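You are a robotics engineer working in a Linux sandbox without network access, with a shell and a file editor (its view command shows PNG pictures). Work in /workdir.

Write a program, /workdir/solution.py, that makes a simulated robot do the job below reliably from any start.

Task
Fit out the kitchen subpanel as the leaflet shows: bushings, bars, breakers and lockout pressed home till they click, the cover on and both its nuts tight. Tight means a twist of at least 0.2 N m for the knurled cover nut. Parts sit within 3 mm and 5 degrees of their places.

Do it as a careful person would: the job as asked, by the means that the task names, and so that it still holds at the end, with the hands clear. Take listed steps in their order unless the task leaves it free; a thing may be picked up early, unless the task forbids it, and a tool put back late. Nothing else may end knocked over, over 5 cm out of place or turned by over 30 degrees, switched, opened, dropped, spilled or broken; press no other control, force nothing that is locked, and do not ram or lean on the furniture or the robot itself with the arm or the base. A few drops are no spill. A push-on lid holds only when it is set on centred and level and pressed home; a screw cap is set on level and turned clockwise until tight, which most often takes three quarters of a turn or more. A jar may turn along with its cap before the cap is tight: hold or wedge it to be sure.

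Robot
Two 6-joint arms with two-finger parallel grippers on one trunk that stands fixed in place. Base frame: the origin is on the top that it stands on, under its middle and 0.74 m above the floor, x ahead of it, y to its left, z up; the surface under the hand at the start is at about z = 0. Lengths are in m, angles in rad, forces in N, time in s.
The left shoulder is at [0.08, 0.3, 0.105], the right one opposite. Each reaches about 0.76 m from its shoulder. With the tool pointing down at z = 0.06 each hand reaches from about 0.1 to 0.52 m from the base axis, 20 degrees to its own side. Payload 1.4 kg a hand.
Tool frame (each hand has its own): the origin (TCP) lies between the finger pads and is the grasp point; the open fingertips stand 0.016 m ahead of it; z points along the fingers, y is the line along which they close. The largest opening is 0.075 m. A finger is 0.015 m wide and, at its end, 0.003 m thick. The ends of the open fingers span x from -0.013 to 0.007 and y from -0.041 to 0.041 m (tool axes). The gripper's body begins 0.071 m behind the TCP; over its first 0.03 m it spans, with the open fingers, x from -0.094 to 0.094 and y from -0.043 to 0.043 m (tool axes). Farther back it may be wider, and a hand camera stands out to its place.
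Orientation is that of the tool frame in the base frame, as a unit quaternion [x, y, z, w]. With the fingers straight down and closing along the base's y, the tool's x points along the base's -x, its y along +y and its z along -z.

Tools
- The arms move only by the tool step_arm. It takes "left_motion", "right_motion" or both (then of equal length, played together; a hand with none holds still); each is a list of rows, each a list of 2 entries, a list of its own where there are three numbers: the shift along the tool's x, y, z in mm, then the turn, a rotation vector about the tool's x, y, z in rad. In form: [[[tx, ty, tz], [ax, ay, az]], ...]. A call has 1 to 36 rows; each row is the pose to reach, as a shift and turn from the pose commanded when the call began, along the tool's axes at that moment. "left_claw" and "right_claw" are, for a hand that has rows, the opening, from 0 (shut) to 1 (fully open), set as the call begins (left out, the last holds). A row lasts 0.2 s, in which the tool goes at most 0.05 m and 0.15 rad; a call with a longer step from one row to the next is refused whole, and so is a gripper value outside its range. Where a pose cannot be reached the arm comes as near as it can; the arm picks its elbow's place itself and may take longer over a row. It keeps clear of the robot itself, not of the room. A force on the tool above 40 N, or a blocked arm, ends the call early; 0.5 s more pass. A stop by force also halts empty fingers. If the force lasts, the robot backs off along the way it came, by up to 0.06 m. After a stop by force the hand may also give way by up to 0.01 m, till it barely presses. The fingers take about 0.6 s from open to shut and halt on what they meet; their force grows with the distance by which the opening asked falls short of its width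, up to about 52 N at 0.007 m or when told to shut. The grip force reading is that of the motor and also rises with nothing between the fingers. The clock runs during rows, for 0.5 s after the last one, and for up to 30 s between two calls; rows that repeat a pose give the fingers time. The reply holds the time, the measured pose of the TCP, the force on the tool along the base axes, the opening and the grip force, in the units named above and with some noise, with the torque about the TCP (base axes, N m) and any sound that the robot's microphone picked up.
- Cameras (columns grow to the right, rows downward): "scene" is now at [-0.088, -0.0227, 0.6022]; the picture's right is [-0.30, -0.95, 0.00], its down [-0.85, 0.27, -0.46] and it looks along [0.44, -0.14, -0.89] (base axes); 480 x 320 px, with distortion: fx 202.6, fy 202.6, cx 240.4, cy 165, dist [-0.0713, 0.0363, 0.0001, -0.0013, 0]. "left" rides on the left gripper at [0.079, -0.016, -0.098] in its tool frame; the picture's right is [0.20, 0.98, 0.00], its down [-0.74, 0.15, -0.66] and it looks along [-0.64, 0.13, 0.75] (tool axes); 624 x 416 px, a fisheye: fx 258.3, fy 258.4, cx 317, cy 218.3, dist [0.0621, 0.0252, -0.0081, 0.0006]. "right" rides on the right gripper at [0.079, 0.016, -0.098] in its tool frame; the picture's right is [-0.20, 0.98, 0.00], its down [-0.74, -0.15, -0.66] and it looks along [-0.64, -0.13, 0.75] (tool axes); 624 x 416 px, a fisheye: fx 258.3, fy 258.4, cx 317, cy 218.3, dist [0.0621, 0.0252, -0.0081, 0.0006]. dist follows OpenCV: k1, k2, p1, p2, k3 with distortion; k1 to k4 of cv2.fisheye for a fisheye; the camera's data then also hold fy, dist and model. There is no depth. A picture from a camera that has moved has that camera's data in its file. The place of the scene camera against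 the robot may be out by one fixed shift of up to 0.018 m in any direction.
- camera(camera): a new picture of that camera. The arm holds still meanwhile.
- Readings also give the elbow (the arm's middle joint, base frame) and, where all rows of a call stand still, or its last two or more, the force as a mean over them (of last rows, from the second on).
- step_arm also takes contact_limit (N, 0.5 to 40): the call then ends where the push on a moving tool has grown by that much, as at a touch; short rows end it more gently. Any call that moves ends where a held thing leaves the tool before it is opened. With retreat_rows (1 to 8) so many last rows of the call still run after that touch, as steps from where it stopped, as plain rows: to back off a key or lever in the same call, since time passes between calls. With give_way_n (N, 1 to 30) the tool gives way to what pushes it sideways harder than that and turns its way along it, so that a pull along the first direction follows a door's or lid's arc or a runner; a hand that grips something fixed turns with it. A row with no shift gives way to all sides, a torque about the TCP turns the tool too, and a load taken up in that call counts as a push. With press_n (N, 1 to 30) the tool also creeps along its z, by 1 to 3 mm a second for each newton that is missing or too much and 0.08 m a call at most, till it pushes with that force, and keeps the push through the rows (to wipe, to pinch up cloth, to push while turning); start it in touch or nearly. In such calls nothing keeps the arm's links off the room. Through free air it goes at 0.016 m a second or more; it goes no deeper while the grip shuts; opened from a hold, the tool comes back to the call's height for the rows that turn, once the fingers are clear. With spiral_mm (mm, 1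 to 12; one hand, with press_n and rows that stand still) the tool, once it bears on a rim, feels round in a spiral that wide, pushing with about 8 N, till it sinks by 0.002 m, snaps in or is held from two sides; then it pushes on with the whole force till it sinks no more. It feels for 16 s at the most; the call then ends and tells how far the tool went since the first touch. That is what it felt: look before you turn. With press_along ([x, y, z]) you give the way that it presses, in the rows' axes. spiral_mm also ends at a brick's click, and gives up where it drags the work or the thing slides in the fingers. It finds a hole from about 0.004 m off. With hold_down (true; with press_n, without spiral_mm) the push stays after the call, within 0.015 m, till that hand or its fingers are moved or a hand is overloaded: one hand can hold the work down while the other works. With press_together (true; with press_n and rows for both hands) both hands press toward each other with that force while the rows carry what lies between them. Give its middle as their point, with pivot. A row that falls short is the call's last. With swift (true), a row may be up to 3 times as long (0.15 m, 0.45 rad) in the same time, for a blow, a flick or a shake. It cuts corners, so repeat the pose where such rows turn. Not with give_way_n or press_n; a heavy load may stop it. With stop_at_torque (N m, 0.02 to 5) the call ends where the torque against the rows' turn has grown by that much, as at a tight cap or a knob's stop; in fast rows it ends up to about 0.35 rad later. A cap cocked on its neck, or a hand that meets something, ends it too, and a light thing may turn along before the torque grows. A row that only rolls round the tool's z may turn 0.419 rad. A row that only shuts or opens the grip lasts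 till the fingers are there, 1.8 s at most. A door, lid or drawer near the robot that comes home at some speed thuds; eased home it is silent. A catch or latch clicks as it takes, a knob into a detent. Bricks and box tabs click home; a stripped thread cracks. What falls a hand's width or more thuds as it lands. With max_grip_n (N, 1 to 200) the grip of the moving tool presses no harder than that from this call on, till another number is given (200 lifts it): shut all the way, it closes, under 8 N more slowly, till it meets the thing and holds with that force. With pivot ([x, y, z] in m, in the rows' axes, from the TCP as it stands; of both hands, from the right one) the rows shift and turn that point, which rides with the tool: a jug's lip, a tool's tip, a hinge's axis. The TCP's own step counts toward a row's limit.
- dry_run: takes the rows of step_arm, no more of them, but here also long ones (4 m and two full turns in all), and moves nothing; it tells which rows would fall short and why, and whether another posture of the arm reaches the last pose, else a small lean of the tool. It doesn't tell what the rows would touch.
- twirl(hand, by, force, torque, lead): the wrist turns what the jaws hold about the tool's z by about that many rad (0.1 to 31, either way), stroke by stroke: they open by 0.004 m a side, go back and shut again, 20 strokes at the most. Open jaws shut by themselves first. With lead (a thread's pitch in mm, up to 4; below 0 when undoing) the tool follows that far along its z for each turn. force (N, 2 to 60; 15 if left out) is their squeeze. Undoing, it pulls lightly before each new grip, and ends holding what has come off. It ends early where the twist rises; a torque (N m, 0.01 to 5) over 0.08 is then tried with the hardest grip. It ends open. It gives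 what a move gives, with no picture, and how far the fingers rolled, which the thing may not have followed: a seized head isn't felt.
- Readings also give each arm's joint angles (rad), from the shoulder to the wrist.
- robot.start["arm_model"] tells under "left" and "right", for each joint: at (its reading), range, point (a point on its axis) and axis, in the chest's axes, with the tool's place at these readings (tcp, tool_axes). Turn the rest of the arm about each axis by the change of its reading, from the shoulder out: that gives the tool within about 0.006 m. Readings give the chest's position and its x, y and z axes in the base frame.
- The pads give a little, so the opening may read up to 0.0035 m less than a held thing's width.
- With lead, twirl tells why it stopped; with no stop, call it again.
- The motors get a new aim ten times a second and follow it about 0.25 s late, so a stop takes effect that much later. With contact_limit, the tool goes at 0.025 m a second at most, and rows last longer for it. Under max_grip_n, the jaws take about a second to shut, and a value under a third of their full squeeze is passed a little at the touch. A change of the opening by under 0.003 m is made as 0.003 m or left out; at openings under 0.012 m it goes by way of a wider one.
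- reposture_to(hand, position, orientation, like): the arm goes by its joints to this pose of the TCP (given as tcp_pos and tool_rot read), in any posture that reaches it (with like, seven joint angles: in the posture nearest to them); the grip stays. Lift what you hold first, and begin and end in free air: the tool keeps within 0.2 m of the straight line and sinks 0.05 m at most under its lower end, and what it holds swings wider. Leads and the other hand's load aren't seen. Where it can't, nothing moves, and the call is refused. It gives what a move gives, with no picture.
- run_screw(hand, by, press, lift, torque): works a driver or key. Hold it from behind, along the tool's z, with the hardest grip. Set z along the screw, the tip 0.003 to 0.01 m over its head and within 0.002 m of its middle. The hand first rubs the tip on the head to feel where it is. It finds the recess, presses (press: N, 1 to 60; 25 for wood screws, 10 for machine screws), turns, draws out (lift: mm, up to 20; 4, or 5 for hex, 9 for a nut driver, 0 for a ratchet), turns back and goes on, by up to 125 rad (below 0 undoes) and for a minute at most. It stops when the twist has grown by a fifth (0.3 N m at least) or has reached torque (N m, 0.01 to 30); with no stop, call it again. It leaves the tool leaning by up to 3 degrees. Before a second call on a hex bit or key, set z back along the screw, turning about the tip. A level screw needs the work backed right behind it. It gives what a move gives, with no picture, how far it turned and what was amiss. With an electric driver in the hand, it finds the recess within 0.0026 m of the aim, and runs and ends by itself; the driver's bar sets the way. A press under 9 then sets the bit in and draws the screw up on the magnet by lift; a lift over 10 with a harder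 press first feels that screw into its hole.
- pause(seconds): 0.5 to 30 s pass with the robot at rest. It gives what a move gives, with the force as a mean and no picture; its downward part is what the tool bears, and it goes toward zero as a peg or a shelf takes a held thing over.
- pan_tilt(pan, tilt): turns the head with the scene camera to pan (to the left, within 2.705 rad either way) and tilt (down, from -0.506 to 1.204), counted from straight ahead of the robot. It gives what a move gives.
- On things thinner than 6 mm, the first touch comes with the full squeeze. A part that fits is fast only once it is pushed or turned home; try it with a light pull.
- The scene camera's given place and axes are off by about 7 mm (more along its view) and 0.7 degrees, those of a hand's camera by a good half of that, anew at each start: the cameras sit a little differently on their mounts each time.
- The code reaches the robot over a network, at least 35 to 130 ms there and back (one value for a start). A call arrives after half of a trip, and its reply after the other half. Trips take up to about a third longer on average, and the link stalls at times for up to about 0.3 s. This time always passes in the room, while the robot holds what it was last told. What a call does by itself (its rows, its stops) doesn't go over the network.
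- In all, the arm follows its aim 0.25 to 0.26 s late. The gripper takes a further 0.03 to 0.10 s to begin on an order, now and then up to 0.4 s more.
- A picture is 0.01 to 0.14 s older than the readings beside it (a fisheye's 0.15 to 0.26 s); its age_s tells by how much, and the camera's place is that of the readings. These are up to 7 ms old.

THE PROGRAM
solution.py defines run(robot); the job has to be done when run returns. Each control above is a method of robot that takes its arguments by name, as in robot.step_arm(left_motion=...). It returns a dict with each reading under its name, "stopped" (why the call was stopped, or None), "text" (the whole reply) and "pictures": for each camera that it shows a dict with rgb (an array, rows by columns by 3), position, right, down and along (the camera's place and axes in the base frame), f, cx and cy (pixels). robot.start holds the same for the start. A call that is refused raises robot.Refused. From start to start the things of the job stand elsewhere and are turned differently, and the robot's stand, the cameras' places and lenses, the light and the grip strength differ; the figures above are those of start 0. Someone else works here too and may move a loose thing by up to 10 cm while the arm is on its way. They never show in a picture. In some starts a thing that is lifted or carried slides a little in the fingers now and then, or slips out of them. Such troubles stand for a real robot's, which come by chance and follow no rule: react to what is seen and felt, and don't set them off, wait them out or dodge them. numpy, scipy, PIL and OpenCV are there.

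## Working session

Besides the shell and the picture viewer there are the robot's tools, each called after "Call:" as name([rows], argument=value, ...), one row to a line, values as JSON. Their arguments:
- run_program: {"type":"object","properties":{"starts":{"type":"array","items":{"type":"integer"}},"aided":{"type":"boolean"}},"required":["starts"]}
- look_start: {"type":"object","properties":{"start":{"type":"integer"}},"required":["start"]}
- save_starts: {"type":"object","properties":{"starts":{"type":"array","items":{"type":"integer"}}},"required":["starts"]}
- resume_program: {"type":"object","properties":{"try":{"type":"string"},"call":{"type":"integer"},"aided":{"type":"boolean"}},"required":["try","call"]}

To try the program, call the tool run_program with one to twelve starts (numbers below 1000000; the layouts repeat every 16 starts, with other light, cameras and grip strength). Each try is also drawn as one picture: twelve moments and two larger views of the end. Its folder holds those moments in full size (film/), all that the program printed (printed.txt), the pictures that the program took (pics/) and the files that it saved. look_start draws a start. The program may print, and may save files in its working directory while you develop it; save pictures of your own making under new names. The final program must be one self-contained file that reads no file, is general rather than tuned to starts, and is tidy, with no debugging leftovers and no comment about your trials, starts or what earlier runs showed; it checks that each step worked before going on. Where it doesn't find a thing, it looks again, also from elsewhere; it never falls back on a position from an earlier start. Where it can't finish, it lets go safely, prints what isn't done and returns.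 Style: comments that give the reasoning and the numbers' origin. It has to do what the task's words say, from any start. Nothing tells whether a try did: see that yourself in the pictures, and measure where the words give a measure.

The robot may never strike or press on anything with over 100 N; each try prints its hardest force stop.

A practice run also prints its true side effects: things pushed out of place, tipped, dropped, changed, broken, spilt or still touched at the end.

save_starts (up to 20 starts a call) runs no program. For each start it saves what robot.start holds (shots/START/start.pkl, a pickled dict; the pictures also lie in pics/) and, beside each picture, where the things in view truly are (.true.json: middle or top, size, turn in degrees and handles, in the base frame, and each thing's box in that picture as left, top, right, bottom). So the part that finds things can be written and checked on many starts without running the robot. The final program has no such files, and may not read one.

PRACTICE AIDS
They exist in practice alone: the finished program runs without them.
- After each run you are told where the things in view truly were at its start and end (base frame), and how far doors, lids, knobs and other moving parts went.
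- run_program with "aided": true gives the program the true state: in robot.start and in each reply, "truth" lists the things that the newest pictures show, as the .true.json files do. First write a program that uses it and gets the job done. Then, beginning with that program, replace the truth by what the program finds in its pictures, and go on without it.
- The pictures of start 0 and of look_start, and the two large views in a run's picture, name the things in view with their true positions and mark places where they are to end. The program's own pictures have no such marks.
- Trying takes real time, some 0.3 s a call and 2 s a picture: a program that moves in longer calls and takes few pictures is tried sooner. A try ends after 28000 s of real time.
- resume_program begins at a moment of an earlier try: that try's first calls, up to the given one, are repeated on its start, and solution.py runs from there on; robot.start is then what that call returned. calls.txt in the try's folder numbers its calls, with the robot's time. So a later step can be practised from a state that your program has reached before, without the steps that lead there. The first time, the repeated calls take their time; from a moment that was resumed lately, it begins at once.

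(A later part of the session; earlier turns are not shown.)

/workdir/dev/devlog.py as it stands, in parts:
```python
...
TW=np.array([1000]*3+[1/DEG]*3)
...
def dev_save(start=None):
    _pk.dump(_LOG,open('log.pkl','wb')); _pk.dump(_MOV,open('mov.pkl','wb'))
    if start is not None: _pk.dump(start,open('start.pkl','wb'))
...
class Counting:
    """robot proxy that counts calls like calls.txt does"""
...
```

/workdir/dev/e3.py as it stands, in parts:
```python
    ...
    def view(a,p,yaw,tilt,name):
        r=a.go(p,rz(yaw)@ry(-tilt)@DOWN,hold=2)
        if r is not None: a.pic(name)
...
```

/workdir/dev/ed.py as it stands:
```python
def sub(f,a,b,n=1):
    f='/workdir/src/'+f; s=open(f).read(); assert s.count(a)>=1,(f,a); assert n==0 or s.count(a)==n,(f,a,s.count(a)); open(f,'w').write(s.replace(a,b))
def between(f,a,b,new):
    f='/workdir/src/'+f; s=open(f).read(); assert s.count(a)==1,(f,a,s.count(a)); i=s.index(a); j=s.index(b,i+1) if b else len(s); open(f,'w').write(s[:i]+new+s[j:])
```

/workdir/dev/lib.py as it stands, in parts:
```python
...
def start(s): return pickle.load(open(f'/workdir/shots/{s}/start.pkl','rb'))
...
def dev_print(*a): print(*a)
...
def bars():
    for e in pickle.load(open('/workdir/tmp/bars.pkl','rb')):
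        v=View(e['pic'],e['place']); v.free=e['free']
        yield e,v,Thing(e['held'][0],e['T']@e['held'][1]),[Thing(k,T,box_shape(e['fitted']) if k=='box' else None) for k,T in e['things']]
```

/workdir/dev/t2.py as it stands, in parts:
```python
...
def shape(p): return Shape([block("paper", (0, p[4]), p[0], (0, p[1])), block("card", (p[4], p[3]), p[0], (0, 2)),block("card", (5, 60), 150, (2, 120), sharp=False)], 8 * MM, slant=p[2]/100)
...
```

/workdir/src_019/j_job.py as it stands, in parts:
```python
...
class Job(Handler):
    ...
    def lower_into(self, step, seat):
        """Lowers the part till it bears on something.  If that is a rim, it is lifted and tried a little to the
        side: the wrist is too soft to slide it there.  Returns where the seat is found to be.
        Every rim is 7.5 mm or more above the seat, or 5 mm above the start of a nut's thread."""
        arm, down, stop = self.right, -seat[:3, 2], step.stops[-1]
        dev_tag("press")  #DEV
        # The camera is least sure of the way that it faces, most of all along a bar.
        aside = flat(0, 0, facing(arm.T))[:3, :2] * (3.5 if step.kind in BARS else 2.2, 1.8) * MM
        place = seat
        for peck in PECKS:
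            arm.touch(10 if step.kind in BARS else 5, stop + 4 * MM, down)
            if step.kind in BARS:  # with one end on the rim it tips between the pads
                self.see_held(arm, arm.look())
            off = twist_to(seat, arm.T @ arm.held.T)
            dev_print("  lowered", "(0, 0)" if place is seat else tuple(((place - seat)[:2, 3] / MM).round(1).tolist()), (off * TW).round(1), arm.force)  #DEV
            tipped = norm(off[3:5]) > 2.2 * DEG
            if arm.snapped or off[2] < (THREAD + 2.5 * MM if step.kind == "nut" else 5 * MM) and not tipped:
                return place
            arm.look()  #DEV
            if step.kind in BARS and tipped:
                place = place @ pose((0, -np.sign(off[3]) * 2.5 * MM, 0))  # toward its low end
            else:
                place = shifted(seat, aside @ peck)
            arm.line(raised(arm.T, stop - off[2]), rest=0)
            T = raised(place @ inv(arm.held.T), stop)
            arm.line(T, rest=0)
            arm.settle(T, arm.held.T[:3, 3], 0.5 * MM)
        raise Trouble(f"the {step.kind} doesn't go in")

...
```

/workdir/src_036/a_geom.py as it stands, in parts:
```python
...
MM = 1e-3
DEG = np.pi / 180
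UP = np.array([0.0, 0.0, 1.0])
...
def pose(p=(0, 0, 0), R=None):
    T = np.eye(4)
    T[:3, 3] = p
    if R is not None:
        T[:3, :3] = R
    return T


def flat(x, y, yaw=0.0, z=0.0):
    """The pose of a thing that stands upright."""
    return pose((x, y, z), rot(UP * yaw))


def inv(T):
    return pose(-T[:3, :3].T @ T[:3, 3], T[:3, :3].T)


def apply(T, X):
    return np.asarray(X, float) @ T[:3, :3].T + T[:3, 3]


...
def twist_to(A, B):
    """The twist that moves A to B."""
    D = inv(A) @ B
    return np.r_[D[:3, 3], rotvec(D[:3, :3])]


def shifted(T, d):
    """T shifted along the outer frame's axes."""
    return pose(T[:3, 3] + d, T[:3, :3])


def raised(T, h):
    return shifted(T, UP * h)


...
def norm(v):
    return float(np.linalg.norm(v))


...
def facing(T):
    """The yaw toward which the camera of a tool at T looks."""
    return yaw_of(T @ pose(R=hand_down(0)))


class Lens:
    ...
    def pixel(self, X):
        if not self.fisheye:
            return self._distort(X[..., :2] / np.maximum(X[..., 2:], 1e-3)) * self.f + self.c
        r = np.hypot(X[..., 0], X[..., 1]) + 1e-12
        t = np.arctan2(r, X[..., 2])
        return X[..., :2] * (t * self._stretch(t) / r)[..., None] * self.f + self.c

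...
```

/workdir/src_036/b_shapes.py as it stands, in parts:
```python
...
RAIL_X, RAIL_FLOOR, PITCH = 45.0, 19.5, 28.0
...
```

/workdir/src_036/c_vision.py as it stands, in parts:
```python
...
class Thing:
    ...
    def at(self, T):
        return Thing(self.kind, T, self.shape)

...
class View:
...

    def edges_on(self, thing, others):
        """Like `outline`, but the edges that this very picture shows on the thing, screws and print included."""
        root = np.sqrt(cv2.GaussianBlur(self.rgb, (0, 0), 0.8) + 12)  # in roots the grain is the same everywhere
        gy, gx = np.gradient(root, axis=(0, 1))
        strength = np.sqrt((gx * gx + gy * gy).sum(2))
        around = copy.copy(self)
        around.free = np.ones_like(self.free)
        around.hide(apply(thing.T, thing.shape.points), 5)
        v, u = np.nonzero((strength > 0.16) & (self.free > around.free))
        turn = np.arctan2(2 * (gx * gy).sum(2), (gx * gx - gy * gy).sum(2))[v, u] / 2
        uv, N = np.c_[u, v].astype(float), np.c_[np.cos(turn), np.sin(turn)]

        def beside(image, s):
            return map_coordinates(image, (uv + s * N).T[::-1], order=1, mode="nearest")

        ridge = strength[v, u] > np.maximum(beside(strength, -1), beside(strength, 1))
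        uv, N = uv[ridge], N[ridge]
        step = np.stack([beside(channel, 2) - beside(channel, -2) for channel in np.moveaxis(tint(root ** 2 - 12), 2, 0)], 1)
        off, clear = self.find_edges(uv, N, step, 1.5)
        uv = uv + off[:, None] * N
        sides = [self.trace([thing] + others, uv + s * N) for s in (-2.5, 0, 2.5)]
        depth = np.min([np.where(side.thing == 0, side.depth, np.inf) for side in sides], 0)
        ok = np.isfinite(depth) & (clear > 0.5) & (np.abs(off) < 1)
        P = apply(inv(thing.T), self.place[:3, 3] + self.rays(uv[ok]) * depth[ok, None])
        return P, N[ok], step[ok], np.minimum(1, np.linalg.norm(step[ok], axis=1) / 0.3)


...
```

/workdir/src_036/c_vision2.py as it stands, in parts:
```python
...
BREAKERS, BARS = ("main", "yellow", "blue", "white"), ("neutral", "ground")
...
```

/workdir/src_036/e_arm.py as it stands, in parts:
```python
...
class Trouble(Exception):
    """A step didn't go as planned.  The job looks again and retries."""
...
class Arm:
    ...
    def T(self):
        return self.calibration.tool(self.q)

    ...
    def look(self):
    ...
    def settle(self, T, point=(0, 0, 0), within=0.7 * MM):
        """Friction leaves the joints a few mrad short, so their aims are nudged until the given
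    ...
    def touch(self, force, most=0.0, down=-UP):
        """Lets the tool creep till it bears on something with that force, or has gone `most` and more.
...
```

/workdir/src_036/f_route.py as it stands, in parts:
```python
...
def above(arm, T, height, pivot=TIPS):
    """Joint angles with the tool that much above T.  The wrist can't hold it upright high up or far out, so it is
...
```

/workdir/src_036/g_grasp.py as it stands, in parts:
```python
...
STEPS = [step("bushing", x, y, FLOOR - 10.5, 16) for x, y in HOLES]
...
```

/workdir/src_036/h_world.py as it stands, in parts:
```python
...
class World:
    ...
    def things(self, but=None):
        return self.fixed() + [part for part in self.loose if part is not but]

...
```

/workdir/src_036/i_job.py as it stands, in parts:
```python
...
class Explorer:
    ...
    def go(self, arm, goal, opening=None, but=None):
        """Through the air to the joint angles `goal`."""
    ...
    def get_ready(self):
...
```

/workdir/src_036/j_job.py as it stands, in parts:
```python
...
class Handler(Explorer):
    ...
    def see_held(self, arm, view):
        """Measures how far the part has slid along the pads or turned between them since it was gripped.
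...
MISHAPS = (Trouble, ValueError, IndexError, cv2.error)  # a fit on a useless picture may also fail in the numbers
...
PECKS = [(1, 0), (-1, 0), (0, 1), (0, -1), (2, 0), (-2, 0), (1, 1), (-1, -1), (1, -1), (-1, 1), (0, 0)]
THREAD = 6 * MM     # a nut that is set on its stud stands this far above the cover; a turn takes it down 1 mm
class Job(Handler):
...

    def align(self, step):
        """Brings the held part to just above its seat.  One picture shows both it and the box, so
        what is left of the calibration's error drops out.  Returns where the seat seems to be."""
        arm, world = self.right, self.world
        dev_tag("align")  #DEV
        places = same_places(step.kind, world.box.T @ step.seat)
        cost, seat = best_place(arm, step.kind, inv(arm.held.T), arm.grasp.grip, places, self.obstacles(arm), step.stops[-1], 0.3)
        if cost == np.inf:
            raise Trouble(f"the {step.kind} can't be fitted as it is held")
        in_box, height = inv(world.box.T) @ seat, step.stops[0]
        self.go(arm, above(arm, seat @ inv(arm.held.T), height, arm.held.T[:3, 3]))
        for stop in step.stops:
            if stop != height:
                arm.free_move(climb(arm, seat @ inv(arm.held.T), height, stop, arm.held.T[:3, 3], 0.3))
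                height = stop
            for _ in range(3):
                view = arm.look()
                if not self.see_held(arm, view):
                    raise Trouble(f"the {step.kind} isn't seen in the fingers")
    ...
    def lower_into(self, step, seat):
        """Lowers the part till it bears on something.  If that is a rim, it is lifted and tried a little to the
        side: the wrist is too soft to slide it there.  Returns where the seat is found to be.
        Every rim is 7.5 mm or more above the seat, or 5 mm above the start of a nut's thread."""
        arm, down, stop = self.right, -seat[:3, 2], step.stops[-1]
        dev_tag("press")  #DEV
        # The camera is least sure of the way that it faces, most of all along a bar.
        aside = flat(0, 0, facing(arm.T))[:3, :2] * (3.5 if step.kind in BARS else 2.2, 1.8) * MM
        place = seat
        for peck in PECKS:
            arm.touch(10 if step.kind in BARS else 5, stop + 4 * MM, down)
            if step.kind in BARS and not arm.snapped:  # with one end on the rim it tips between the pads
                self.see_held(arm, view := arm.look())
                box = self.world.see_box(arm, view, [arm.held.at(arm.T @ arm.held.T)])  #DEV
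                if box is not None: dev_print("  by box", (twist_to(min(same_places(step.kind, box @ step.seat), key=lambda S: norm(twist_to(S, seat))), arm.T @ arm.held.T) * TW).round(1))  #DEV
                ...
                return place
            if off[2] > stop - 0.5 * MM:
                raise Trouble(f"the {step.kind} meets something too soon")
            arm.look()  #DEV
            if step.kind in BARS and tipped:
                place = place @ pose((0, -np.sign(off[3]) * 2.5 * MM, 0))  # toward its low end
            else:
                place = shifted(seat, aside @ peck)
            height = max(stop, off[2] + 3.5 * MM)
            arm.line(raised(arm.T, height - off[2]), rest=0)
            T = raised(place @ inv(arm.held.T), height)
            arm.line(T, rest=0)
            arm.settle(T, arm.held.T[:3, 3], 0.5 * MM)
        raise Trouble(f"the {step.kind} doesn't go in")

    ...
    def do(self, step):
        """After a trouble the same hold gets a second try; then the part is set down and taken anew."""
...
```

```bash
cd /workdir/dev; cat > t108.py <<'E'
from lib import *
def bar_shift(view,bar):
    end=np.sign(apply(inv(bar.T),view.place[:3,3])[1]); half=bar.shape.half[1]
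    ys=np.arange(-30,36,0.25)*MM
    uv=view.pixel(apply(bar.T,np.array([[(x*MM,end*(half+y),0) for y in ys] for x in (-4,-2,0,2,4)]).reshape(-1,3)))
    rgb=np.stack([map_coordinates(c,uv.T[::-1],order=1,mode='nearest') for c in np.moveaxis(view.rgb,2,0)],1).reshape(5,-1,3).mean(0)
    # the green channel: both white and green are bright in it
    g=rgb[:,1]
    return end,ys,g,rgb
for e,v,t,others in bars():
    if e['name']!='rail' : continue
    end,ys,g,rgb=bar_shift(v,t)
    if e['i']%3==0 or 1: print(e['run'][-3:],e['i'],t.kind[0],int(end),' '.join('%3d'%x for x in g[::8]))
E
python t108.py | awk 'NR%3!=0' | cut -c1-170
```

```text
222 21 n -1  99  98  97  95 111 140 141 117 114 113 112 113 114 113 112 105  11  27  34  36  36  35  36  28  12   8  27  38  43  44  43  40  47
222 22 n -1  95  94  92  91 109 138 135 108 106 105 104 105 106 105 104  99  31  30  20  11   8   7  27  35  38  39  39  35  39  26  12   8  28
222 35 g -1  90  93  96 105 114 122 110 105 110 109  74  68  68  74  75  46  26  24  41  47  48  50  49  50  49  45  40  36  22  33  60  72  77
222 36 g -1  85  87  90  99 107 115 103  99 103 102  67  61  64  65  56  26  31  43  47  48  48  47  48  46  43  40  35  24  22  55  66  68  66
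225 17 n -1 121 113 110 113 120 120  87  84  90  86 128 144 126 126 126 116  40  12  14  34  44  47  50  52  53  48  41  47  16  37  51  54  55
225 18 n -1 106  97  96  99 109 106  77  75  81  76 113 126 107 106 106  98  32  39  42  44  47  49  47  42  40  30  11  32  44  48  50  52  54
225 31 g -1  92  94 100 108 118 124 113 100 107 108  85  67  69  75  74  42  34  18  32  44  48  49  49  48  49  47  43  37  31  23  46  60  70
225 32 g -1  89  89  94 105 110 119 110  98 105 107  84  67  66  67  62  27  20  37  47  49  50  49  50  49  48  44  41  37  23  27  58  65  65
232 16 n -1  90  87  86  86 127 134 112 101  99  98  97 100  99  97  99  66   4  13  26  30  29  27  27  35   8   7   8  26  34  35  37  34  31
232 17 n -1  83  79  75  75 119 127 101  89  89  87  86  89  88  86  87  62  20  22   8   8   5   6  21  27  30  31  28  26  34  17   9   5  18
232 27 g -1  78  85  83  72  67  64  62  61  62  61  61  61  61  62  61  35  31  31  32  29  27   9   7   5  22  25  29  26  27  33  10   7   8
232 28 g -1  72  79  77  64  60  58  54  52  52  52  51  52  50  48  46  19   3   2  19  22  23  22  21  32  14  15  84 105  70  57  57  57  57
237 22 n -1 120 117 118 127 135 142 128 120 123 129 104 105 124 139 125  97  45  49  52  52  53  52  47  42  43  32  47  54  56  55  57  58  58
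237 23 n -1 110 108 107 117 124 129 118 110 115 120  97  98 115 125 109  85  43  48  50  51  49  45  42  41  26  43  49  51  53  53  53  54  54
237 35 g -1 102 103 104 111 121 126 115 110 116 115  76  72  76  80  78  57  38  11  36  49  52  53  54  53  53  49  44  38  27  24  64  74  78
237 36 g -1  89  89  91  98 106 110 103  95 101 100  65  61  66  68  61  39  14  30  44  46  47  47  46  45  46  40  38  33  19  25  59  65  65
238 19 n -1  84  85  83  83  84 131 144 123 123 122 121 121 122 121 121  77   4  29  35  39  39  38  38  44  14   9  26  38  43  45  48  48  43
238 20 n -1  78  77  76  77  83 126 138 115 111 110 109 111 112 112 112  82  35  36  39  23  13   9  14  34  39  41  45  46  44  41  32  13   9
238 34 g -1  99  99 105 106 136 137 137 109 117 122  97  67  67  74  80  49  38  16  35  48  53  53  55  54  53  51  47  42  39  25  53  65  77
238 35 g -1  93  95  99  99 129 134 131 104 111 115  93  63  64  69  64  32  16  38  47  51  51  50  51  49  49  45  42  38  20  21  62  67  68
240 26 n -1  74  78  79  79  90  96  97  80  85  87  91  74  79  92  91  71  26  28  31  33  34  32  28  25  22  20  27  30  31  32  35  35  35
240 27 n -1  78  83  86  86  98 104 103  86  94  93 100  81  85 100  93  71  28  34  37  38  34  30  30  23  23  31  35  36  36  38  40  39  40
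240 40 g -1  75  80  86  85  94  98  99  82  91  94  94  59  59  61  67  40   9  27  35  40  41  42  43  43  42  38  33  29  20  39  52  60  65
240 41 g -1  64  67  73  73  81  85  82  69  78  81  81  50  50  50  47  25  25  32  35  36  35  36  35  35  33  29  26  16  14  41  49  52  55
241 18 n -1  98  98  87  85  87  93  70  60  68  66  99 108  89  87  88  73  21   7  13  26  30  33  35  37  36  33  28  31   9  29  38  39  40
241 19 n -1 104 106  94  92  92 101  74  67  77  74 105 113  89  90  91  74  30  36  38  38  39  41  38  34  33  15   9  31  41  42  43  44  45
241 31 g 1  86  88  91  93 107 110 101  90  98 102  85  63  67  72  73  52  24  27  40  46  46  46  46  47  45  41  35  31  23  45  59  69  70
241 32 g 1  81  82  85  86 100 105  99  89  95  96  79  59  63  67  53  28  28  39  43  45  45  45  44  45  41  37  34  23  20  49  61  61  61
```

```bash
cd /workdir/dev; cat > t108.py <<'E'
from lib import *
from numpy.lib.stride_tricks import sliding_window_view
def bar_shift(view,bar):
    end=np.sign(apply(inv(bar.T),view.place[:3,3])[1])
    ys=np.arange(14,80,0.25)*MM
    own=view.rgb@dict(neutral=(1,1,1),ground=(-1,2,-1))[bar.kind]
    line=np.mean([map_coordinates(own,view.pixel(apply(bar.T,np.c_[0*ys+x*MM,end*ys,0*ys])).T[::-1],order=1,mode='nearest') for x in (-4,-2,0,2,4)],0)
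    w=sliding_window_view(line,100)
    step=w[:,:14].min(1)-w[:,22:].max(1)
    k=step.argmax()
    half=(w[k,:14].mean()+w[k,22:30].mean())/2
    kk=k+12+np.argmax(w[k,12:30]<half)
    return (ys[k+18]-0.04)/MM,(ys[kk]-0.04)/MM,step[k]/line[k:k+14].mean(), np.sort(step[np.abs(np.arange(len(step))-k)>16])[-1]/line[k:k+14].mean()
for e,v,t,others in bars():
    if e['name']!='rail' : continue
    print(e['run'][-3:],e['i'],t.kind[0],*[np.round(np.array(bar_shift(v,t.at(t.T@pose((0,d*MM,0))))),2) for d in (0,)], [round(bar_shift(v,t.at(t.T@pose((0,d*MM,0))))[1],1) for d in (-12,12)])
E
python t108.py | awk 'NR%3!=0' | cut -c1-170
```

```text
222 21 n [0.5  1.   0.64 0.17] [np.float64(-11.0), np.float64(13.0)]
222 22 n [0.75 1.   0.61 0.21] [np.float64(-11.0), np.float64(13.0)]
222 35 g [-0.25 -0.25  0.83 -0.01] [np.float64(-12.2), np.float64(11.8)]
222 36 g [-0.25 -0.5   0.74 -0.01] [np.float64(-12.5), np.float64(11.5)]
225 17 n [ 0.    0.75  0.56 -0.01] [np.float64(-11.2), np.float64(12.7)]
225 18 n [0.   0.75 0.53 0.01] [np.float64(-11.2), np.float64(12.7)]
225 31 g [-0.25 -0.25  0.88 -0.01] [np.float64(-12.2), np.float64(11.8)]
225 32 g [-0.25 -0.25  0.84 -0.01] [np.float64(-12.2), np.float64(11.8)]
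232 16 n [-0.5   0.25  0.62  0.23] [np.float64(-11.8), np.float64(12.2)]
232 17 n [-0.5   0.25  0.63  0.3 ] [np.float64(-11.8), np.float64(12.2)]
232 27 g [-0.25 -0.25  0.73  0.02] [np.float64(-12.2), np.float64(11.8)]
232 28 g [-0.25 -0.25  0.72  0.05] [np.float64(-12.2), np.float64(11.8)]
237 22 n [-0.25  0.25  0.53 -0.04] [np.float64(-11.8), np.float64(12.2)]
237 23 n [-0.25  0.25  0.49 -0.04] [np.float64(-11.8), np.float64(12.2)]
237 35 g [ 0.    0.    0.87 -0.01] [np.float64(-12.0), np.float64(12.0)]
237 36 g [ 0.25  0.    0.87 -0.03] [np.float64(-12.0), np.float64(12.0)]
238 19 n [-0.5   0.25  0.61  0.07] [np.float64(-11.8), np.float64(12.2)]
238 20 n [-0.25  0.25  0.61  0.12] [np.float64(-11.8), np.float64(12.2)]
238 34 g [ 0.    0.    0.85 -0.04] [np.float64(-12.0), np.float64(12.0)]
238 35 g [-0.25 -0.25  0.8  -0.03] [np.float64(-12.2), np.float64(11.8)]
240 26 n [-0.25  0.25  0.61  0.  ] [np.float64(-11.8), np.float64(12.2)]
240 27 n [-0.5   0.25  0.56  0.01] [np.float64(-11.8), np.float64(12.2)]
240 40 g [ 0.    0.    0.86 -0.02] [np.float64(-12.0), np.float64(12.0)]
240 41 g [-0.25 -0.25  0.8  -0.03] [np.float64(-12.2), np.float64(11.8)]
241 18 n [-0.25  0.5   0.56  0.03] [np.float64(-11.5), np.float64(12.5)]
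241 19 n [-0.25  0.5   0.51  0.03] [np.float64(-11.5), np.float64(12.5)]
241 31 g [ 0.    0.    0.82 -0.02] [np.float64(12.0), np.float64(-12.0)]
241 32 g [ 0.   -0.25  0.73 -0.03] [np.float64(11.8), np.float64(-12.2)]
```

```bash
cd /workdir/dev; cat > /tmp/p1.py <<'E'
from ed import *
sub('c_vision.py','''    def edges_on(self, thing, others):''','''    def bar_shift(self, bar):
        """How far a bar with something black behind it truly lies along its own y.  Its nearer end is where a line
        along its foot leaves its colour for good.  Zero if that isn't plain: such a step is over half of the colour."""
        end, ys = np.sign(apply(inv(bar.T), self.place[:3, 3])[1]), np.arange(14, 80, 0.25) * MM
        own = self.rgb @ dict(neutral=(1, 1, 1), ground=(-1, 2, -1))[bar.kind]
        lines = [self.pixel(apply(bar.T, np.c_[0 * ys + x * MM, end * ys, 0 * ys])) for x in (-4, -2, 0, 2, 4)]
        runs = sliding_window_view(np.mean([map_coordinates(own, uv.T[::-1], order=1, mode="nearest") for uv in lines], 0), 100)
        step = runs[:, :14].min(1) - runs[:, 22:].max(1)  # 3.5 mm of colour, 2 mm of blur, and 20 mm with none
        k = step.argmax()
        dev_print("  bar end", round((ys[k + 18] - bar.shape.half[1]) / MM, 2), round(step[k] / runs[k, :14].mean(), 2))  #DEV
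        return end * (ys[k + 18] - bar.shape.half[1]) * (step[k] > 0.33 * abs(runs[k, :14].mean()))

    def edges_on(self, thing, others):''')
sub('j_job.py','''    def align(self, step):''','''    def see_bar_end(self, seat):
        """Against the bench, the steps at a bar's end may have been taken for one another.  Over the black rail they can't be."""
        arm = self.right
        over = pose(apply(self.world.box.T, (20 * MM, 0, RAIL_FLOOR * MM)), seat[:3, :3])
        self.go(arm, above(arm, over @ inv(arm.held.T), 30 * MM, arm.held.T[:3, 3]))
        self.see_held(arm, view := arm.look())
        if abs(along := view.bar_shift(arm.held.at(arm.T @ arm.held.T))) > 1.2 * MM:  # less is this measure's own scatter
            shift = pose((0, along, 0))
            arm.held.T, arm.as_gripped = arm.held.T @ shift, (arm.as_gripped[0] @ shift, arm.as_gripped[1])

    def align(self, step):''')
sub('j_job.py','''        in_box, height = inv(world.box.T) @ seat, step.stops[0]
''','''        if step.kind in BARS:
            self.see_bar_end(seat)
        in_box, height = inv(world.box.T) @ seat, step.stops[0]
''')
between('j_job.py','''        # The camera is least sure of the way that it faces, most of all along a bar.''','''            height = max(stop, off[2] + 3.5 * MM)''','''        aside = flat(0, 0, facing(arm.T))[:3, :2] * (2.2, 1.8) * MM  # the camera is least sure of the way that it faces
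        place, stride = seat, 0.0
        for peck in PECKS:
            arm.touch(10 if step.kind in BARS else 5, stop + 4 * MM, down)
            if step.kind in BARS and not arm.snapped:  # with one end on the rim it tips between the pads
                self.see_held(arm, arm.look())
            off = twist_to(seat, arm.T @ arm.held.T)
            dev_print("  lowered", "(0, 0)" if place is seat else tuple((twist_to(seat, place)[:2] / MM).round(1).tolist()), (off * TW).round(1), arm.force)  #DEV
            if arm.snapped or off[2] < (THREAD + 2.5 * MM if step.kind == "nut" else 5 * MM) and norm(off[3:5]) < 2.2 * DEG:
                return place
            if off[2] > stop - 0.5 * MM:
                raise Trouble(f"the {step.kind} meets something too soon")
            arm.look()  #DEV
            if step.kind in BARS and abs(off[3]) > 1.2 * DEG:
                # Toward its low end.  The holder takes it from only 1 mm off, so after going too far it comes half way back.
                stride = -np.sign(off[3]) * (max(abs(stride) / 2, 0.7 * MM) if stride * off[3] > 0 else 1.8 * MM)
                place = place @ pose((0, stride, 0))
            else:
                place = shifted(seat, aside @ peck)
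''')
E
PYTHONPATH=. python /tmp/p1.py; cat header.txt | tail -20; grep -n "^import\|^from" ../src/*.py; sed -n 1,138p ../src/i_job.py
```

```text
"""Fits out the kitchen subpanel in the leaflet's order.

The arms' readings are degrees off, so nothing is done by them alone.  The hand cameras fit a model of
each part and of the box to the edges in their pictures; the box calibrates the arms, and the last
millimetres are felt.  The right hand does the fitting, and the left hands over what it can't reach.
A part counts as done only when its catch was heard, or it is seen in its place and its nut resists.
"""
../src/a_geom.py:1:import copy
../src/a_geom.py:2:import functools
../src/a_geom.py:3:import itertools
../src/a_geom.py:4:import math
../src/a_geom.py:5:import re
../src/a_geom.py:6:from collections import namedtuple
../src/a_geom.py:8:import cv2
../src/a_geom.py:9:import numpy as np
../src/a_geom.py:10:from scipy.ndimage import map_coordinates
../src/a_geom.py:11:from scipy.optimize import least_squares
../src/a_geom.py:12:from scipy.spatial.distance import cdist
../src/a_geom.py:13:from scipy.spatial.transform import Rotation


# ----------------------------------------------------------------------------
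# Getting to know the place.
# ----------------------------------------------------------------------------

# Views of the box that exercise every joint: the point looked at (mm, box axes), the way the
# camera faces (degrees), its distance (m), and the hand's lean outward and sideways.
CALIBRATION_VIEWS = dict(
    right=[(-10, 0, 0, 0.27, 0, 0), (-10, 0, 85, 0.25, 0, 0), (0, 0, 30, 0.26, 0.5, 0.25), (-30, -30, -45, 0.22, 0, 0)],
    left=[(0, 30, -60, 0.28, 0, 0), (0, 30, -110, 0.26, 0, 0), (0, 40, -10, 0.26, 0, 0), (-20, 20, -55, 0.3, 0.6, 0.2)])
PARKED_SWING = dict(right=-60 * DEG, left=40 * DEG)  # out of the other arm's way and of the scene camera's
CELLS = np.c_[grid(*(np.arange(a + 0.02, b, 0.02) for a, b in BENCH.T))]
CELLS = np.c_[CELLS, np.full(len(CELLS), 0.01)]


class Explorer:
    def __init__(self, robot):
        self.robot = robot
        self.right, self.left = self.arms = Arm(robot, "right"), Arm(robot, "left")
        self.world = World(self.arms)
        self.out = None  # the arm that is at work; the other one is parked
        self.last_seen = np.zeros(3)  # where the part at work was last known to be

    def obstacles(self, arm, but=None):
        other = self.left if arm is self.right else self.right
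        return self.world.things(but) + [Thing("parked arm", flat(*other.chain.base[:2], PARKED_SWING[other.side]))]

    def parked(self, arm):
        return tucked(arm, np.r_[PARKED_SWING[arm.side], np.zeros(5)])

    def go(self, arm, goal, opening=None, but=None):
        """Through the air to the joint angles `goal`."""
        if self.out not in (None, arm):
            self.go(self.out, self.parked(self.out))
        self.out = arm
        hand = arm.hand(max(arm.opening, opening or 0), arm.held)
        way = None if goal is None else route(arm, goal, self.obstacles(arm, but), hand)
        if way is None:
            raise Trouble(f"no clear way for the {arm.side} arm")
        arm.follow(way, opening, 0.6 if arm.held else 1.0)

    def scene_view(self, pan, tilt):
        self.robot.pan_tilt(pan=pan, tilt=tilt)
        pic = self.robot.camera(camera="scene")["pictures"]["scene"]
        return View(pic, camera_place(pic))

    def find_box(self):
        """The box and the leaflet, roughly, from the head.  Returns the view that showed them."""
        pic = self.robot.start["pictures"]["scene"]
        others = (self.scene_view(pan, tilt) for tilt in (1.1, 0.85) for pan in (-0.5, 0.0, 0.5))
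        for view in itertools.chain([View(pic, camera_place(pic))], others):
            fit = self.world.first_sight_of_box(view, np.arange(-42, 43, 6) * DEG)
            if fit:
                self.world.box = Thing("box", flat(*fit.T[:2, 3], yaw_of(fit.T)))
                self.world.leaflet = Thing("leaflet", Finder(view).leaflet(self.world.box)[1])
                return view
        raise Trouble("the box isn't to be seen")

    def calibrate(self, arm):
        world, calibration = self.world, arm.calibration
        view, fit = arm.find_fingers(arm.view_of(self.robot.start["pictures"][arm.side]))
        dev_print(arm.side, "fingers", fit.share)  #DEV
        if fit.share > 0.6:
            calibration.note_fingers(view, fit)
            calibration.refit(world.box.T)
        views = CALIBRATION_VIEWS[arm.side]
        for k, (x, y, yaw, distance, lean, side) in enumerate(views * 2):
            if k >= len(views) and len(calibration.sightings) >= 3:
                return
            point, distance = apply(world.box.T, (x * MM, y * MM, 0.02)), distance + 0.02 * (k >= len(views))
            goal = vantage(arm, point, yaw_of(world.box.T) + yaw * DEG, distance, self.obstacles(arm), lean, side)
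            if goal is None:
                continue
            self.go(arm, goal)
            view = arm.look()
            if not calibration.sightings or world.see_box(arm, view) is None:
                fit = world.first_sight_of_box(view, yaw_of(world.box.T) + np.arange(-12, 13, 3) * DEG)
                dev_print("    first sight", fit and (round(fit.share, 2), twist_to(world.box.T, fit.T) * TW))  #DEV
                if fit:
                    calibration.note_box(arm.q, view, fit)
            calibration.refit(world.box.T)
        if len(calibration.sightings) < 2:
            raise Trouble(f"the {arm.side} hand's camera doesn't find the box")

    def get_ready(self):
        world = self.world
        scene = self.find_box()
        dev_tag("cal")  #DEV
        self.out = self.left
        # The arm tells better than the head where the box is, so all that the head saw moves along.
        self.right.calibration.spread[10:12] = 20 * MM
        self.calibrate(self.right)
        shift = self.right.calibration.drift() * (1, 1, 0)
        self.right.calibration.values[10:13] -= shift
        world.box.T, world.leaflet.T, scene.place = (shifted(T, -shift) for T in (world.box.T, world.leaflet.T, scene.place))
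        self.calibrate(self.left)
        # The hands look first where the head sees something that is neither wood nor known.
        interest, shown = np.full(len(CELLS), 0.3), scene.shows(CELLS)
        uv = scene.pixel(CELLS[shown])
        wood = cv2.erode(Finder(scene).likeness("wood"), np.ones((5, 5)))[tuple(uv.round().astype(int).T[::-1])]
        interest[shown] = np.where(scene.trace(world.fixed(), uv).thing < 0, 1.03 - np.clip(2 * wood, 0, 1), 0.1)
        self.survey(interest, world.missing, 16)

    def stations(self, arm):
        """Places to look at the bench from, each with the cells that it shows well."""
        pic = self.robot.start["pictures"][arm.side]
        for swing, radius, turn in itertools.product(np.arange(-80, 61, 14) * DEG, (0.17, 0.3, 0.43, 0.56), (0, -0.8, 0.8)):
            point = arm.chain.base + (radius * math.cos(swing), radius * math.sin(swing), 0.02)
            q = vantage(arm, point, swing + turn, 0.26, self.obstacles(arm)) if on_bench(point[:2]) else None
            if q is not None:
                view = arm.view_of(pic, q)
                shown = view.shows(CELLS) & (np.linalg.norm(CELLS - view.place[:3, 3], axis=1) < 0.34)
                shown[shown] = view.trace(self.world.fixed(), view.pixel(CELLS[shown])).thing < 0
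                yield arm, q, shown

    def seek(self, kind):
        """Looks for a part that is lost, first round where it last was."""
        near = np.exp(-0.5 * (np.linalg.norm((CELLS - self.last_seen)[:, :2], axis=1) / 0.07) ** 2)
        self.survey(0.02 + near, lambda: kind in self.world.missing(), 12)

    def survey(self, interest, wanted, most):
        """Looks from wherever most of the interesting cells show, till nothing is wanted any more."""
        dev_tag("survey")  #DEV
        stations = [station for arm in self.arms if not arm.held for station in self.stations(arm)]
        for _ in range(most):
            if not wanted() or not stations:
                return
            gains = [interest[shown].sum() / (1 + 0.3 * abs(q[0] - arm.q[0]) + 0.3 * abs(q[5]) + 1.5 * (arm is not self.out))
                     for arm, q, shown in stations]
            arm, q, shown = stations.pop(int(np.argmax(gains)))
            try:
                self.go(arm, q, FULL_OPENING)
            except Trouble:
                continue
            self.world.update(arm.look())
            interest[shown] *= 0.2
            dev_print("survey", arm.side, q.round(2), "missing", self.world.missing())  #DEV
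```

```bash
cd /workdir/dev; cat > /tmp/p1.py <<'E'
from ed import *
sub('a_geom.py','from scipy.ndimage','from numpy.lib.stride_tricks import sliding_window_view\nfrom scipy.ndimage')
sub('j_job.py','''                stride = -np.sign(off[3]) * (max(abs(stride) / 2, 0.7 * MM) if stride * off[3] > 0 else 1.8 * MM)
''','''                stride = -np.sign(off[3]) * max(abs(stride or 1.8 * MM) / (1 + (stride * off[3] > 0)), 0.7 * MM)
''')
sub('j_job.py','''        self.go(arm, above(arm, over @ inv(arm.held.T), 30 * MM, arm.held.T[:3, 3]))
        self.see_held''','''        if (goal := above(arm, over @ inv(arm.held.T), 30 * MM, arm.held.T[:3, 3])) is None:
            return
        self.go(arm, goal)
        self.see_held''')
E
PYTHONPATH=. python /tmp/p1.py
cat > e16.py <<'E'
import traceback
RESUME=None
ATTEMPTS=3
def run(robot):
    job=Job(Counting(robot)); _JOB[0]=job; job.dev_things=lambda: job.world.things()
    rng=np.random.default_rng(int(abs(robot.start['left_tcp_pos'][0]*1e5+robot.start['right_tcp_pos'][1]*1e6))%1000)
    end,low=job.see_bar_end,job.lower_into
    def see_bar_end(seat):
        arm=job.right; e=float(rng.choice([-10,-5,0,5,10])); dev_print('XX hold error',e); shift=pose((0,e*MM,0))
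        arm.held.T, arm.as_gripped = arm.held.T @ shift, (arm.as_gripped[0] @ shift, arm.as_gripped[1])
        end(seat)
    def lower_into(step,seat):
        arm=job.right; e=float(rng.choice([-3,-2,2,3])); dev_print('XX seat error',e); seat=seat@pose((0,e*MM,0))
        T=raised(seat@inv(arm.held.T),step.stops[-1]); arm.line(T,rest=0); arm.settle(T,arm.held.T[:3,3],0.5*MM)
        return low(step,seat)
    job.see_bar_end,job.lower_into=see_bar_end,lower_into
    try:
        job.get_ready()
        for k in (4,5):
            stp=STEPS[k]; dev_print('=====',k,stp.kind)
            try: job.do(stp)
            except MISHAPS as t:
                dev_print('GAVE UP',t if isinstance(t,Trouble) else traceback.format_exc()); break
    except Exception: dev_print(traceback.format_exc())
    finally: dev_save(job.robot.start)
E
./exp.sh e16
```

```text
(no output)
```

Call:
run_program(starts=[237,241,238,240,232,225])

```text
start 237: the program ran to its end; ended at 545 s after 420 calls; force stops 0; side effects: none; picture: runs/039_start237/film.png
truly, at the start (base frame, m): subpanel cover middle [0.268, 0.164, 0.015], turned -99.0 degrees; cable bushing middle [0.196, -0.365, 0.011], turned -93.0 degrees; cable bushing middle [0.198, -0.465, 0.011], turned -55.0 degrees; cable bushing middle [0.178, -0.518, 0.011], turned -90.0 degrees; cable bushing middle [0.196, -0.596, 0.011], turned -124.0 degrees; white neutral bar middle [0.549, 0.016, 0.011], turned -68.0 degrees; green ground bar middle [0.52, 0.129, 0.011], turned -95.0 degrees; wide main breaker middle [0.435, -0.398, 0.034], turned -72.0 degrees; yellow topped breaker middle [0.332, -0.543, 0.034], turned -77.0 degrees; blue topped breaker middle [0.31, -0.38, 0.034], turned -86.0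 degrees; white topped breaker middle [0.549, -0.561, 0.034], turned -89.0 degrees; yellow topped breaker middle [0.422, -0.482, 0.034], turned -106.0 degrees; yellow topped breaker middle [0.413, -0.613, 0.034], turned -83.0 degrees; blue topped breaker middle [0.318, -0.474, 0.034], turned -100.0 degrees; knurled cover nut middle [0.428, 0.12, 0.007], turned -56.0 degrees; knurled cover nut middle [0.62, 0.009, 0.007], turned -82.0 degrees
truly, at the end (base frame, m): subpanel cover middle [0.268, 0.164, 0.015], turned -99.0 degrees; cable bushing middle [0.196, -0.365, 0.011], turned -93.0 degrees; white neutral bar middle [0.3, -0.148, 0.031], turned 91.0 degrees; green ground bar middle [0.3, -0.252, 0.031], turned -90.0 degrees; wide main breaker middle [0.435, -0.398, 0.034], turned -72.0 degrees; yellow topped breaker middle [0.332, -0.543, 0.034], turned -77.0 degrees; blue topped breaker middle [0.31, -0.38, 0.034], turned -86.0 degrees; white topped breaker middle [0.549, -0.561, 0.034], turned -89.0 degrees; yellow topped breaker middle [0.422, -0.482, 0.034], turned -106.0 degrees; blue topped breaker middle [0.318, -0.474, 0.034], turned -100.0 degrees; knurled cover nut middle [0.428, 0.12, 0.007], turned -56.0 degrees; knurled cover nut middle [0.62, 0.009, 0.007], turned -82.0 degrees; leaflet middle [0.625, -0.27, 0.133], turned -97.0 degrees

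start 241: the program ran to its end; ended at 298 s after 157 calls; force stops 2, the hardest at 43 N; side effects: none; picture: runs/039_start241/film.png
truly, at the start (base frame, m): subpanel cover middle [0.309, 0.168, 0.015], turned -99.0 degrees; cable bushing middle [0.132, -0.349, 0.011], turned -78.0 degrees; cable bushing middle [0.258, -0.471, 0.011], turned -60.0 degrees; cable bushing middle [0.174, -0.457, 0.011], turned -54.0 degrees; cable bushing middle [0.147, -0.527, 0.011], turned -93.0 degrees; white neutral bar middle [0.551, 0.0, 0.011], turned -91.0 degrees; green ground bar middle [0.516, 0.121, 0.011], turned -68.0 degrees; wide main breaker middle [0.429, -0.396, 0.034], turned -102.0 degrees; yellow topped breaker middle [0.31, -0.532, 0.034], turned -92.0 degrees; blue topped breaker middle [0.32, -0.402, 0.034], turned -79.0 degrees; white topped breaker middle [0.428, -0.597, 0.034], turned -86.0 degrees; yellow topped breaker middle [0.437, -0.485, 0.034], turned -92.0 degrees; yellow topped breaker middle [0.331, -0.624, 0.034], turned -77.0 degrees; blue topped breaker middle [0.344, -0.474, 0.034], turned -97.0 degrees; knurled cover nut middle [0.591, 0.021, 0.007], turned -58.0 degrees; knurled cover nut middle [0.58, 0.113, 0.007], turned -110.0 degrees
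truly, at the end (base frame, m): subpanel cover middle [0.309, 0.168, 0.015], turned -99.0 degrees; cable bushing middle [0.258, -0.471, 0.011], turned -60.0 degrees; cable bushing middle [0.147, -0.527, 0.011], turned -93.0 degrees; white neutral bar middle [0.3, -0.156, 0.034], turned -90.0 degrees; green ground bar middle [0.516, 0.121, 0.011], turned -68.0 degrees; wide main breaker middle [0.429, -0.396, 0.034], turned -102.0 degrees; yellow topped breaker middle [0.31, -0.532, 0.034], turned -92.0 degrees; blue topped breaker middle [0.32, -0.402, 0.034], turned -79.0 degrees; white topped breaker middle [0.428, -0.597, 0.034], turned -86.0 degrees; yellow topped breaker middle [0.437, -0.485, 0.034], turned -92.0 degrees; blue topped breaker middle [0.344, -0.474, 0.034], turned -97.0 degrees; knurled cover nut middle [0.592, 0.021, 0.007], turned -59.0 degrees; knurled cover nut middle [0.58, 0.113, 0.007], turned -110.0 degrees; leaflet middle [0.602, -0.287, 0.133], turned -92.0 degrees

start 238: the program ran to its end; ended at 258 s after 158 calls; force stops 0; side effects: none; picture: runs/039_start238/film.png
truly, at the start (base frame, m): subpanel cover middle [0.331, 0.175, 0.015], turned -102.0 degrees; cable bushing middle [0.151, -0.306, 0.011], turned -120.0 degrees; cable bushing middle [0.292, -0.385, 0.011], turned -117.0 degrees; cable bushing middle [0.19, -0.494, 0.011], turned -109.0 degrees; cable bushing middle [0.243, -0.551, 0.011], turned -110.0 degrees; white neutral bar middle [0.486, 0.052, 0.011], turned -91.0 degrees; green ground bar middle [0.539, 0.159, 0.011], turned -125.0 degrees; wide main breaker middle [0.47, -0.326, 0.034], turned -88.0 degrees; yellow topped breaker middle [0.317, -0.531, 0.034], turned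 -84.0 degrees; blue topped breaker middle [0.378, -0.411, 0.034], turned -104.0 degrees; white topped breaker middle [0.447, -0.598, 0.034], turned -103.0 degrees; yellow topped breaker middle [0.439, -0.496, 0.034], turned -76.0 degrees; yellow topped breaker middle [0.35, -0.606, 0.034], turned -117.0 degrees; blue topped breaker middle [0.341, -0.465, 0.034], turned -96.0 degrees; knurled cover nut middle [0.619, 0.015, 0.007], turned -67.0 degrees; knurled cover nut middle [0.531, 0.04, 0.007], turned -117.0 degrees
truly, at the end (base frame, m): subpanel cover middle [0.331, 0.175, 0.015], turned -102.0 degrees; cable bushing middle [0.151, -0.306, 0.011], turned -120.0 degrees; cable bushing middle [0.292, -0.385, 0.011], turned -117.0 degrees; cable bushing middle [0.19, -0.494, 0.011], turned -109.0 degrees; cable bushing middle [0.243, -0.551, 0.011], turned -110.0 degrees; white neutral bar middle [0.3, -0.148, 0.031], turned -90.0 degrees; green ground bar middle [0.3, -0.252, 0.031], turned -90.0 degrees; wide main breaker middle [0.47, -0.326, 0.034], turned -88.0 degrees; yellow topped breaker middle [0.317, -0.531, 0.034], turned -84.0 degrees; blue topped breaker middle [0.378, -0.411, 0.034], turned -104.0 degrees; white topped breaker middle [0.447, -0.598, 0.034], turned -103.0 degrees; yellow topped breaker middle [0.439, -0.496, 0.034], turned -76.0 degrees; yellow topped breaker middle [0.35, -0.606, 0.034], turned -117.0 degrees; blue topped breaker middle [0.341, -0.465, 0.034], turned -96.0 degrees; knurled cover nut middle [0.619, 0.015, 0.007], turned -67.0 degrees; knurled cover nut middle [0.531, 0.04, 0.007], turned -117.0 degrees

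start 240: the program ran to its end; ended at 421 s after 222 calls; force stops 0; side effects: none; picture: runs/039_start240/film.png
truly, at the start (base frame, m): subpanel cover middle [0.284, 0.178, 0.015], turned -111.0 degrees; cable bushing middle [0.182, -0.287, 0.011], turned -65.0 degrees; cable bushing middle [0.152, -0.374, 0.011], turned -94.0 degrees; cable bushing middle [0.175, -0.453, 0.011], turned -76.0 degrees; cable bushing middle [0.244, -0.588, 0.011], turned -120.0 degrees; white neutral bar middle [0.464, 0.069, 0.011], turned -77.0 degrees; green ground bar middle [0.568, 0.144, 0.011], turned -119.0 degrees; wide main breaker middle [0.425, -0.367, 0.034], turned -106.0 degrees; yellow topped breaker middle [0.326, -0.487, 0.034], turned -91.0 degrees; blue topped breaker middle [0.315, -0.335, 0.034], turned -105.0 degrees; white topped breaker middle [0.501, -0.511, 0.034], turned -99.0 degrees; yellow topped breaker middle [0.453, -0.45, 0.034], turned -99.0 degrees; yellow topped breaker middle [0.432, -0.569, 0.034], turned -78.0 degrees; blue topped breaker middle [0.314, -0.416, 0.034], turned -86.0 degrees; knurled cover nut middle [0.58, 0.051, 0.007], turned -98.0 degrees; knurled cover nut middle [0.652, 0.069, 0.007], turned -125.0 degrees
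truly, at the end (base frame, m): subpanel cover middle [0.279, 0.185, 0.015], turned -113.0 degrees; cable bushing middle [0.182, -0.287, 0.011], turned -65.0 degrees; cable bushing middle [0.152, -0.374, 0.011], turned -94.0 degrees; cable bushing middle [0.175, -0.453, 0.011], turned -76.0 degrees; cable bushing middle [0.244, -0.588, 0.011], turned -120.0 degrees; white neutral bar middle [0.3, -0.098, 0.031], turned -90.0 degrees; green ground bar middle [0.3, -0.202, 0.031], turned -90.0 degrees; wide main breaker middle [0.425, -0.367, 0.034], turned -106.0 degrees; yellow topped breaker middle [0.326, -0.487, 0.034], turned -91.0 degrees; blue topped breaker middle [0.315, -0.335, 0.034], turned -105.0 degrees; white topped breaker middle [0.501, -0.511, 0.034], turned -99.0 degrees; yellow topped breaker middle [0.453, -0.45, 0.034], turned -99.0 degrees; yellow topped breaker middle [0.432, -0.569, 0.034], turned -78.0 degrees; blue topped breaker middle [0.314, -0.416, 0.034], turned -86.0 degrees; knurled cover nut middle [0.58, 0.051, 0.007], turned -98.0 degrees; knurled cover nut middle [0.652, 0.069, 0.007], turned -125.0 degrees

start 232: the program ran to its end; ended at 181 s after 107 calls; force stops 0; side effects: none; picture: runs/039_start232/film.png
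truly, at the start (base frame, m): subpanel cover middle [0.274, 0.17, 0.015], turned -100.0 degrees; cable bushing middle [0.333, -0.38, 0.011], turned -69.0 degrees; cable bushing middle [0.166, -0.358, 0.011], turned -105.0 degrees; cable bushing middle [0.238, -0.46, 0.011], turned -80.0 degrees; cable bushing middle [0.209, -0.567, 0.011], turned -98.0 degrees; white neutral bar middle [0.511, 0.04, 0.011], turned -89.0 degrees; green ground bar middle [0.565, 0.031, 0.011], turned -120.0 degrees; wide main breaker middle [0.428, -0.432, 0.034], turned -84.0 degrees; yellow topped breaker middle [0.323, -0.527, 0.034], turned -86.0 degrees; blue topped breaker middle [0.334, -0.427, 0.034], turned -91.0 degrees; white topped breaker middle [0.457, -0.56, 0.034], turned -81.0 degrees; yellow topped breaker middle [0.53, -0.509, 0.034], turned -95.0 degrees; yellow topped breaker middle [0.337, -0.639, 0.034], turned -105.0 degrees; blue topped breaker middle [0.319, -0.472, 0.034], turned -89.0 degrees; knurled cover nut middle [0.506, -0.057, 0.007], turned -76.0 degrees; knurled cover nut middle [0.599, 0.125, 0.007], turned -76.0 degrees
truly, at the end (base frame, m): subpanel cover middle [0.274, 0.17, 0.015], turned -100.0 degrees; cable bushing middle [0.333, -0.38, 0.011], turned -69.0 degrees; cable bushing middle [0.166, -0.358, 0.011], turned -105.0 degrees; cable bushing middle [0.238, -0.46, 0.011], turned -80.0 degrees; cable bushing middle [0.209, -0.567, 0.011], turned -98.0 degrees; white neutral bar middle [0.3, -0.148, 0.031], turned -90.0 degrees; green ground bar middle [0.3, -0.252, 0.031], turned -90.0 degrees; wide main breaker middle [0.428, -0.432, 0.034], turned -84.0 degrees; yellow topped breaker middle [0.323, -0.527, 0.034], turned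 -86.0 degrees; blue topped breaker middle [0.334, -0.427, 0.034], turned -91.0 degrees; white topped breaker middle [0.457, -0.56, 0.034], turned -81.0 degrees; yellow topped breaker middle [0.53, -0.509, 0.034], turned -95.0 degrees; yellow topped breaker middle [0.337, -0.639, 0.034], turned -105.0 degrees; blue topped breaker middle [0.319, -0.472, 0.034], turned -89.0 degrees; knurled cover nut middle [0.506, -0.057, 0.007], turned -76.0 degrees; knurled cover nut middle [0.599, 0.125, 0.007], turned -76.0 degrees

start 225: the program ran to its end; ended at 342 s after 174 calls; force stops 0; side effects: none; picture: runs/039_start225/film.png
truly, at the start (base frame, m): subpanel cover middle [0.309, 0.168, 0.015], turned -99.0 degrees; cable bushing middle [0.132, -0.349, 0.011], turned -78.0 degrees; cable bushing middle [0.258, -0.471, 0.011], turned -60.0 degrees; cable bushing middle [0.174, -0.457, 0.011], turned -54.0 degrees; cable bushing middle [0.147, -0.527, 0.011], turned -93.0 degrees; white neutral bar middle [0.551, 0.0, 0.011], turned -91.0 degrees; green ground bar middle [0.516, 0.121, 0.011], turned -68.0 degrees; wide main breaker middle [0.429, -0.396, 0.034], turned -102.0 degrees; yellow topped breaker middle [0.31, -0.532, 0.034], turned -92.0 degrees; blue topped breaker middle [0.32, -0.402, 0.034], turned -79.0 degrees; white topped breaker middle [0.428, -0.597, 0.034], turned -86.0 degrees; yellow topped breaker middle [0.437, -0.485, 0.034], turned -92.0 degrees; yellow topped breaker middle [0.331, -0.624, 0.034], turned -77.0 degrees; blue topped breaker middle [0.344, -0.474, 0.034], turned -97.0 degrees; knurled cover nut middle [0.591, 0.021, 0.007], turned -58.0 degrees; knurled cover nut middle [0.58, 0.113,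 0.007], turned -110.0 degrees
truly, at the end (base frame, m): subpanel cover middle [0.309, 0.168, 0.015], turned -99.0 degrees; cable bushing middle [0.132, -0.349, 0.011], turned -78.0 degrees; cable bushing middle [0.258, -0.471, 0.011], turned -60.0 degrees; cable bushing middle [0.174, -0.457, 0.011], turned -54.0 degrees; cable bushing middle [0.147, -0.527, 0.011], turned -93.0 degrees; white neutral bar middle [0.3, -0.148, 0.031], turned -90.0 degrees; green ground bar middle [0.3, -0.252, 0.031], turned -90.0 degrees; wide main breaker middle [0.429, -0.396, 0.034], turned -102.0 degrees; yellow topped breaker middle [0.31, -0.532, 0.034], turned -92.0 degrees; blue topped breaker middle [0.32, -0.402, 0.034], turned -79.0 degrees; white topped breaker middle [0.428, -0.597, 0.034], turned -86.0 degrees; yellow topped breaker middle [0.437, -0.485, 0.034], turned -92.0 degrees; yellow topped breaker middle [0.331, -0.624, 0.034], turned -77.0 degrees; blue topped breaker middle [0.344, -0.474, 0.034], turned -97.0 degrees; knurled cover nut middle [0.591, 0.021, 0.007], turned -58.0 degrees; knurled cover nut middle [0.58, 0.113, 0.007], turned -110.0 degrees
```

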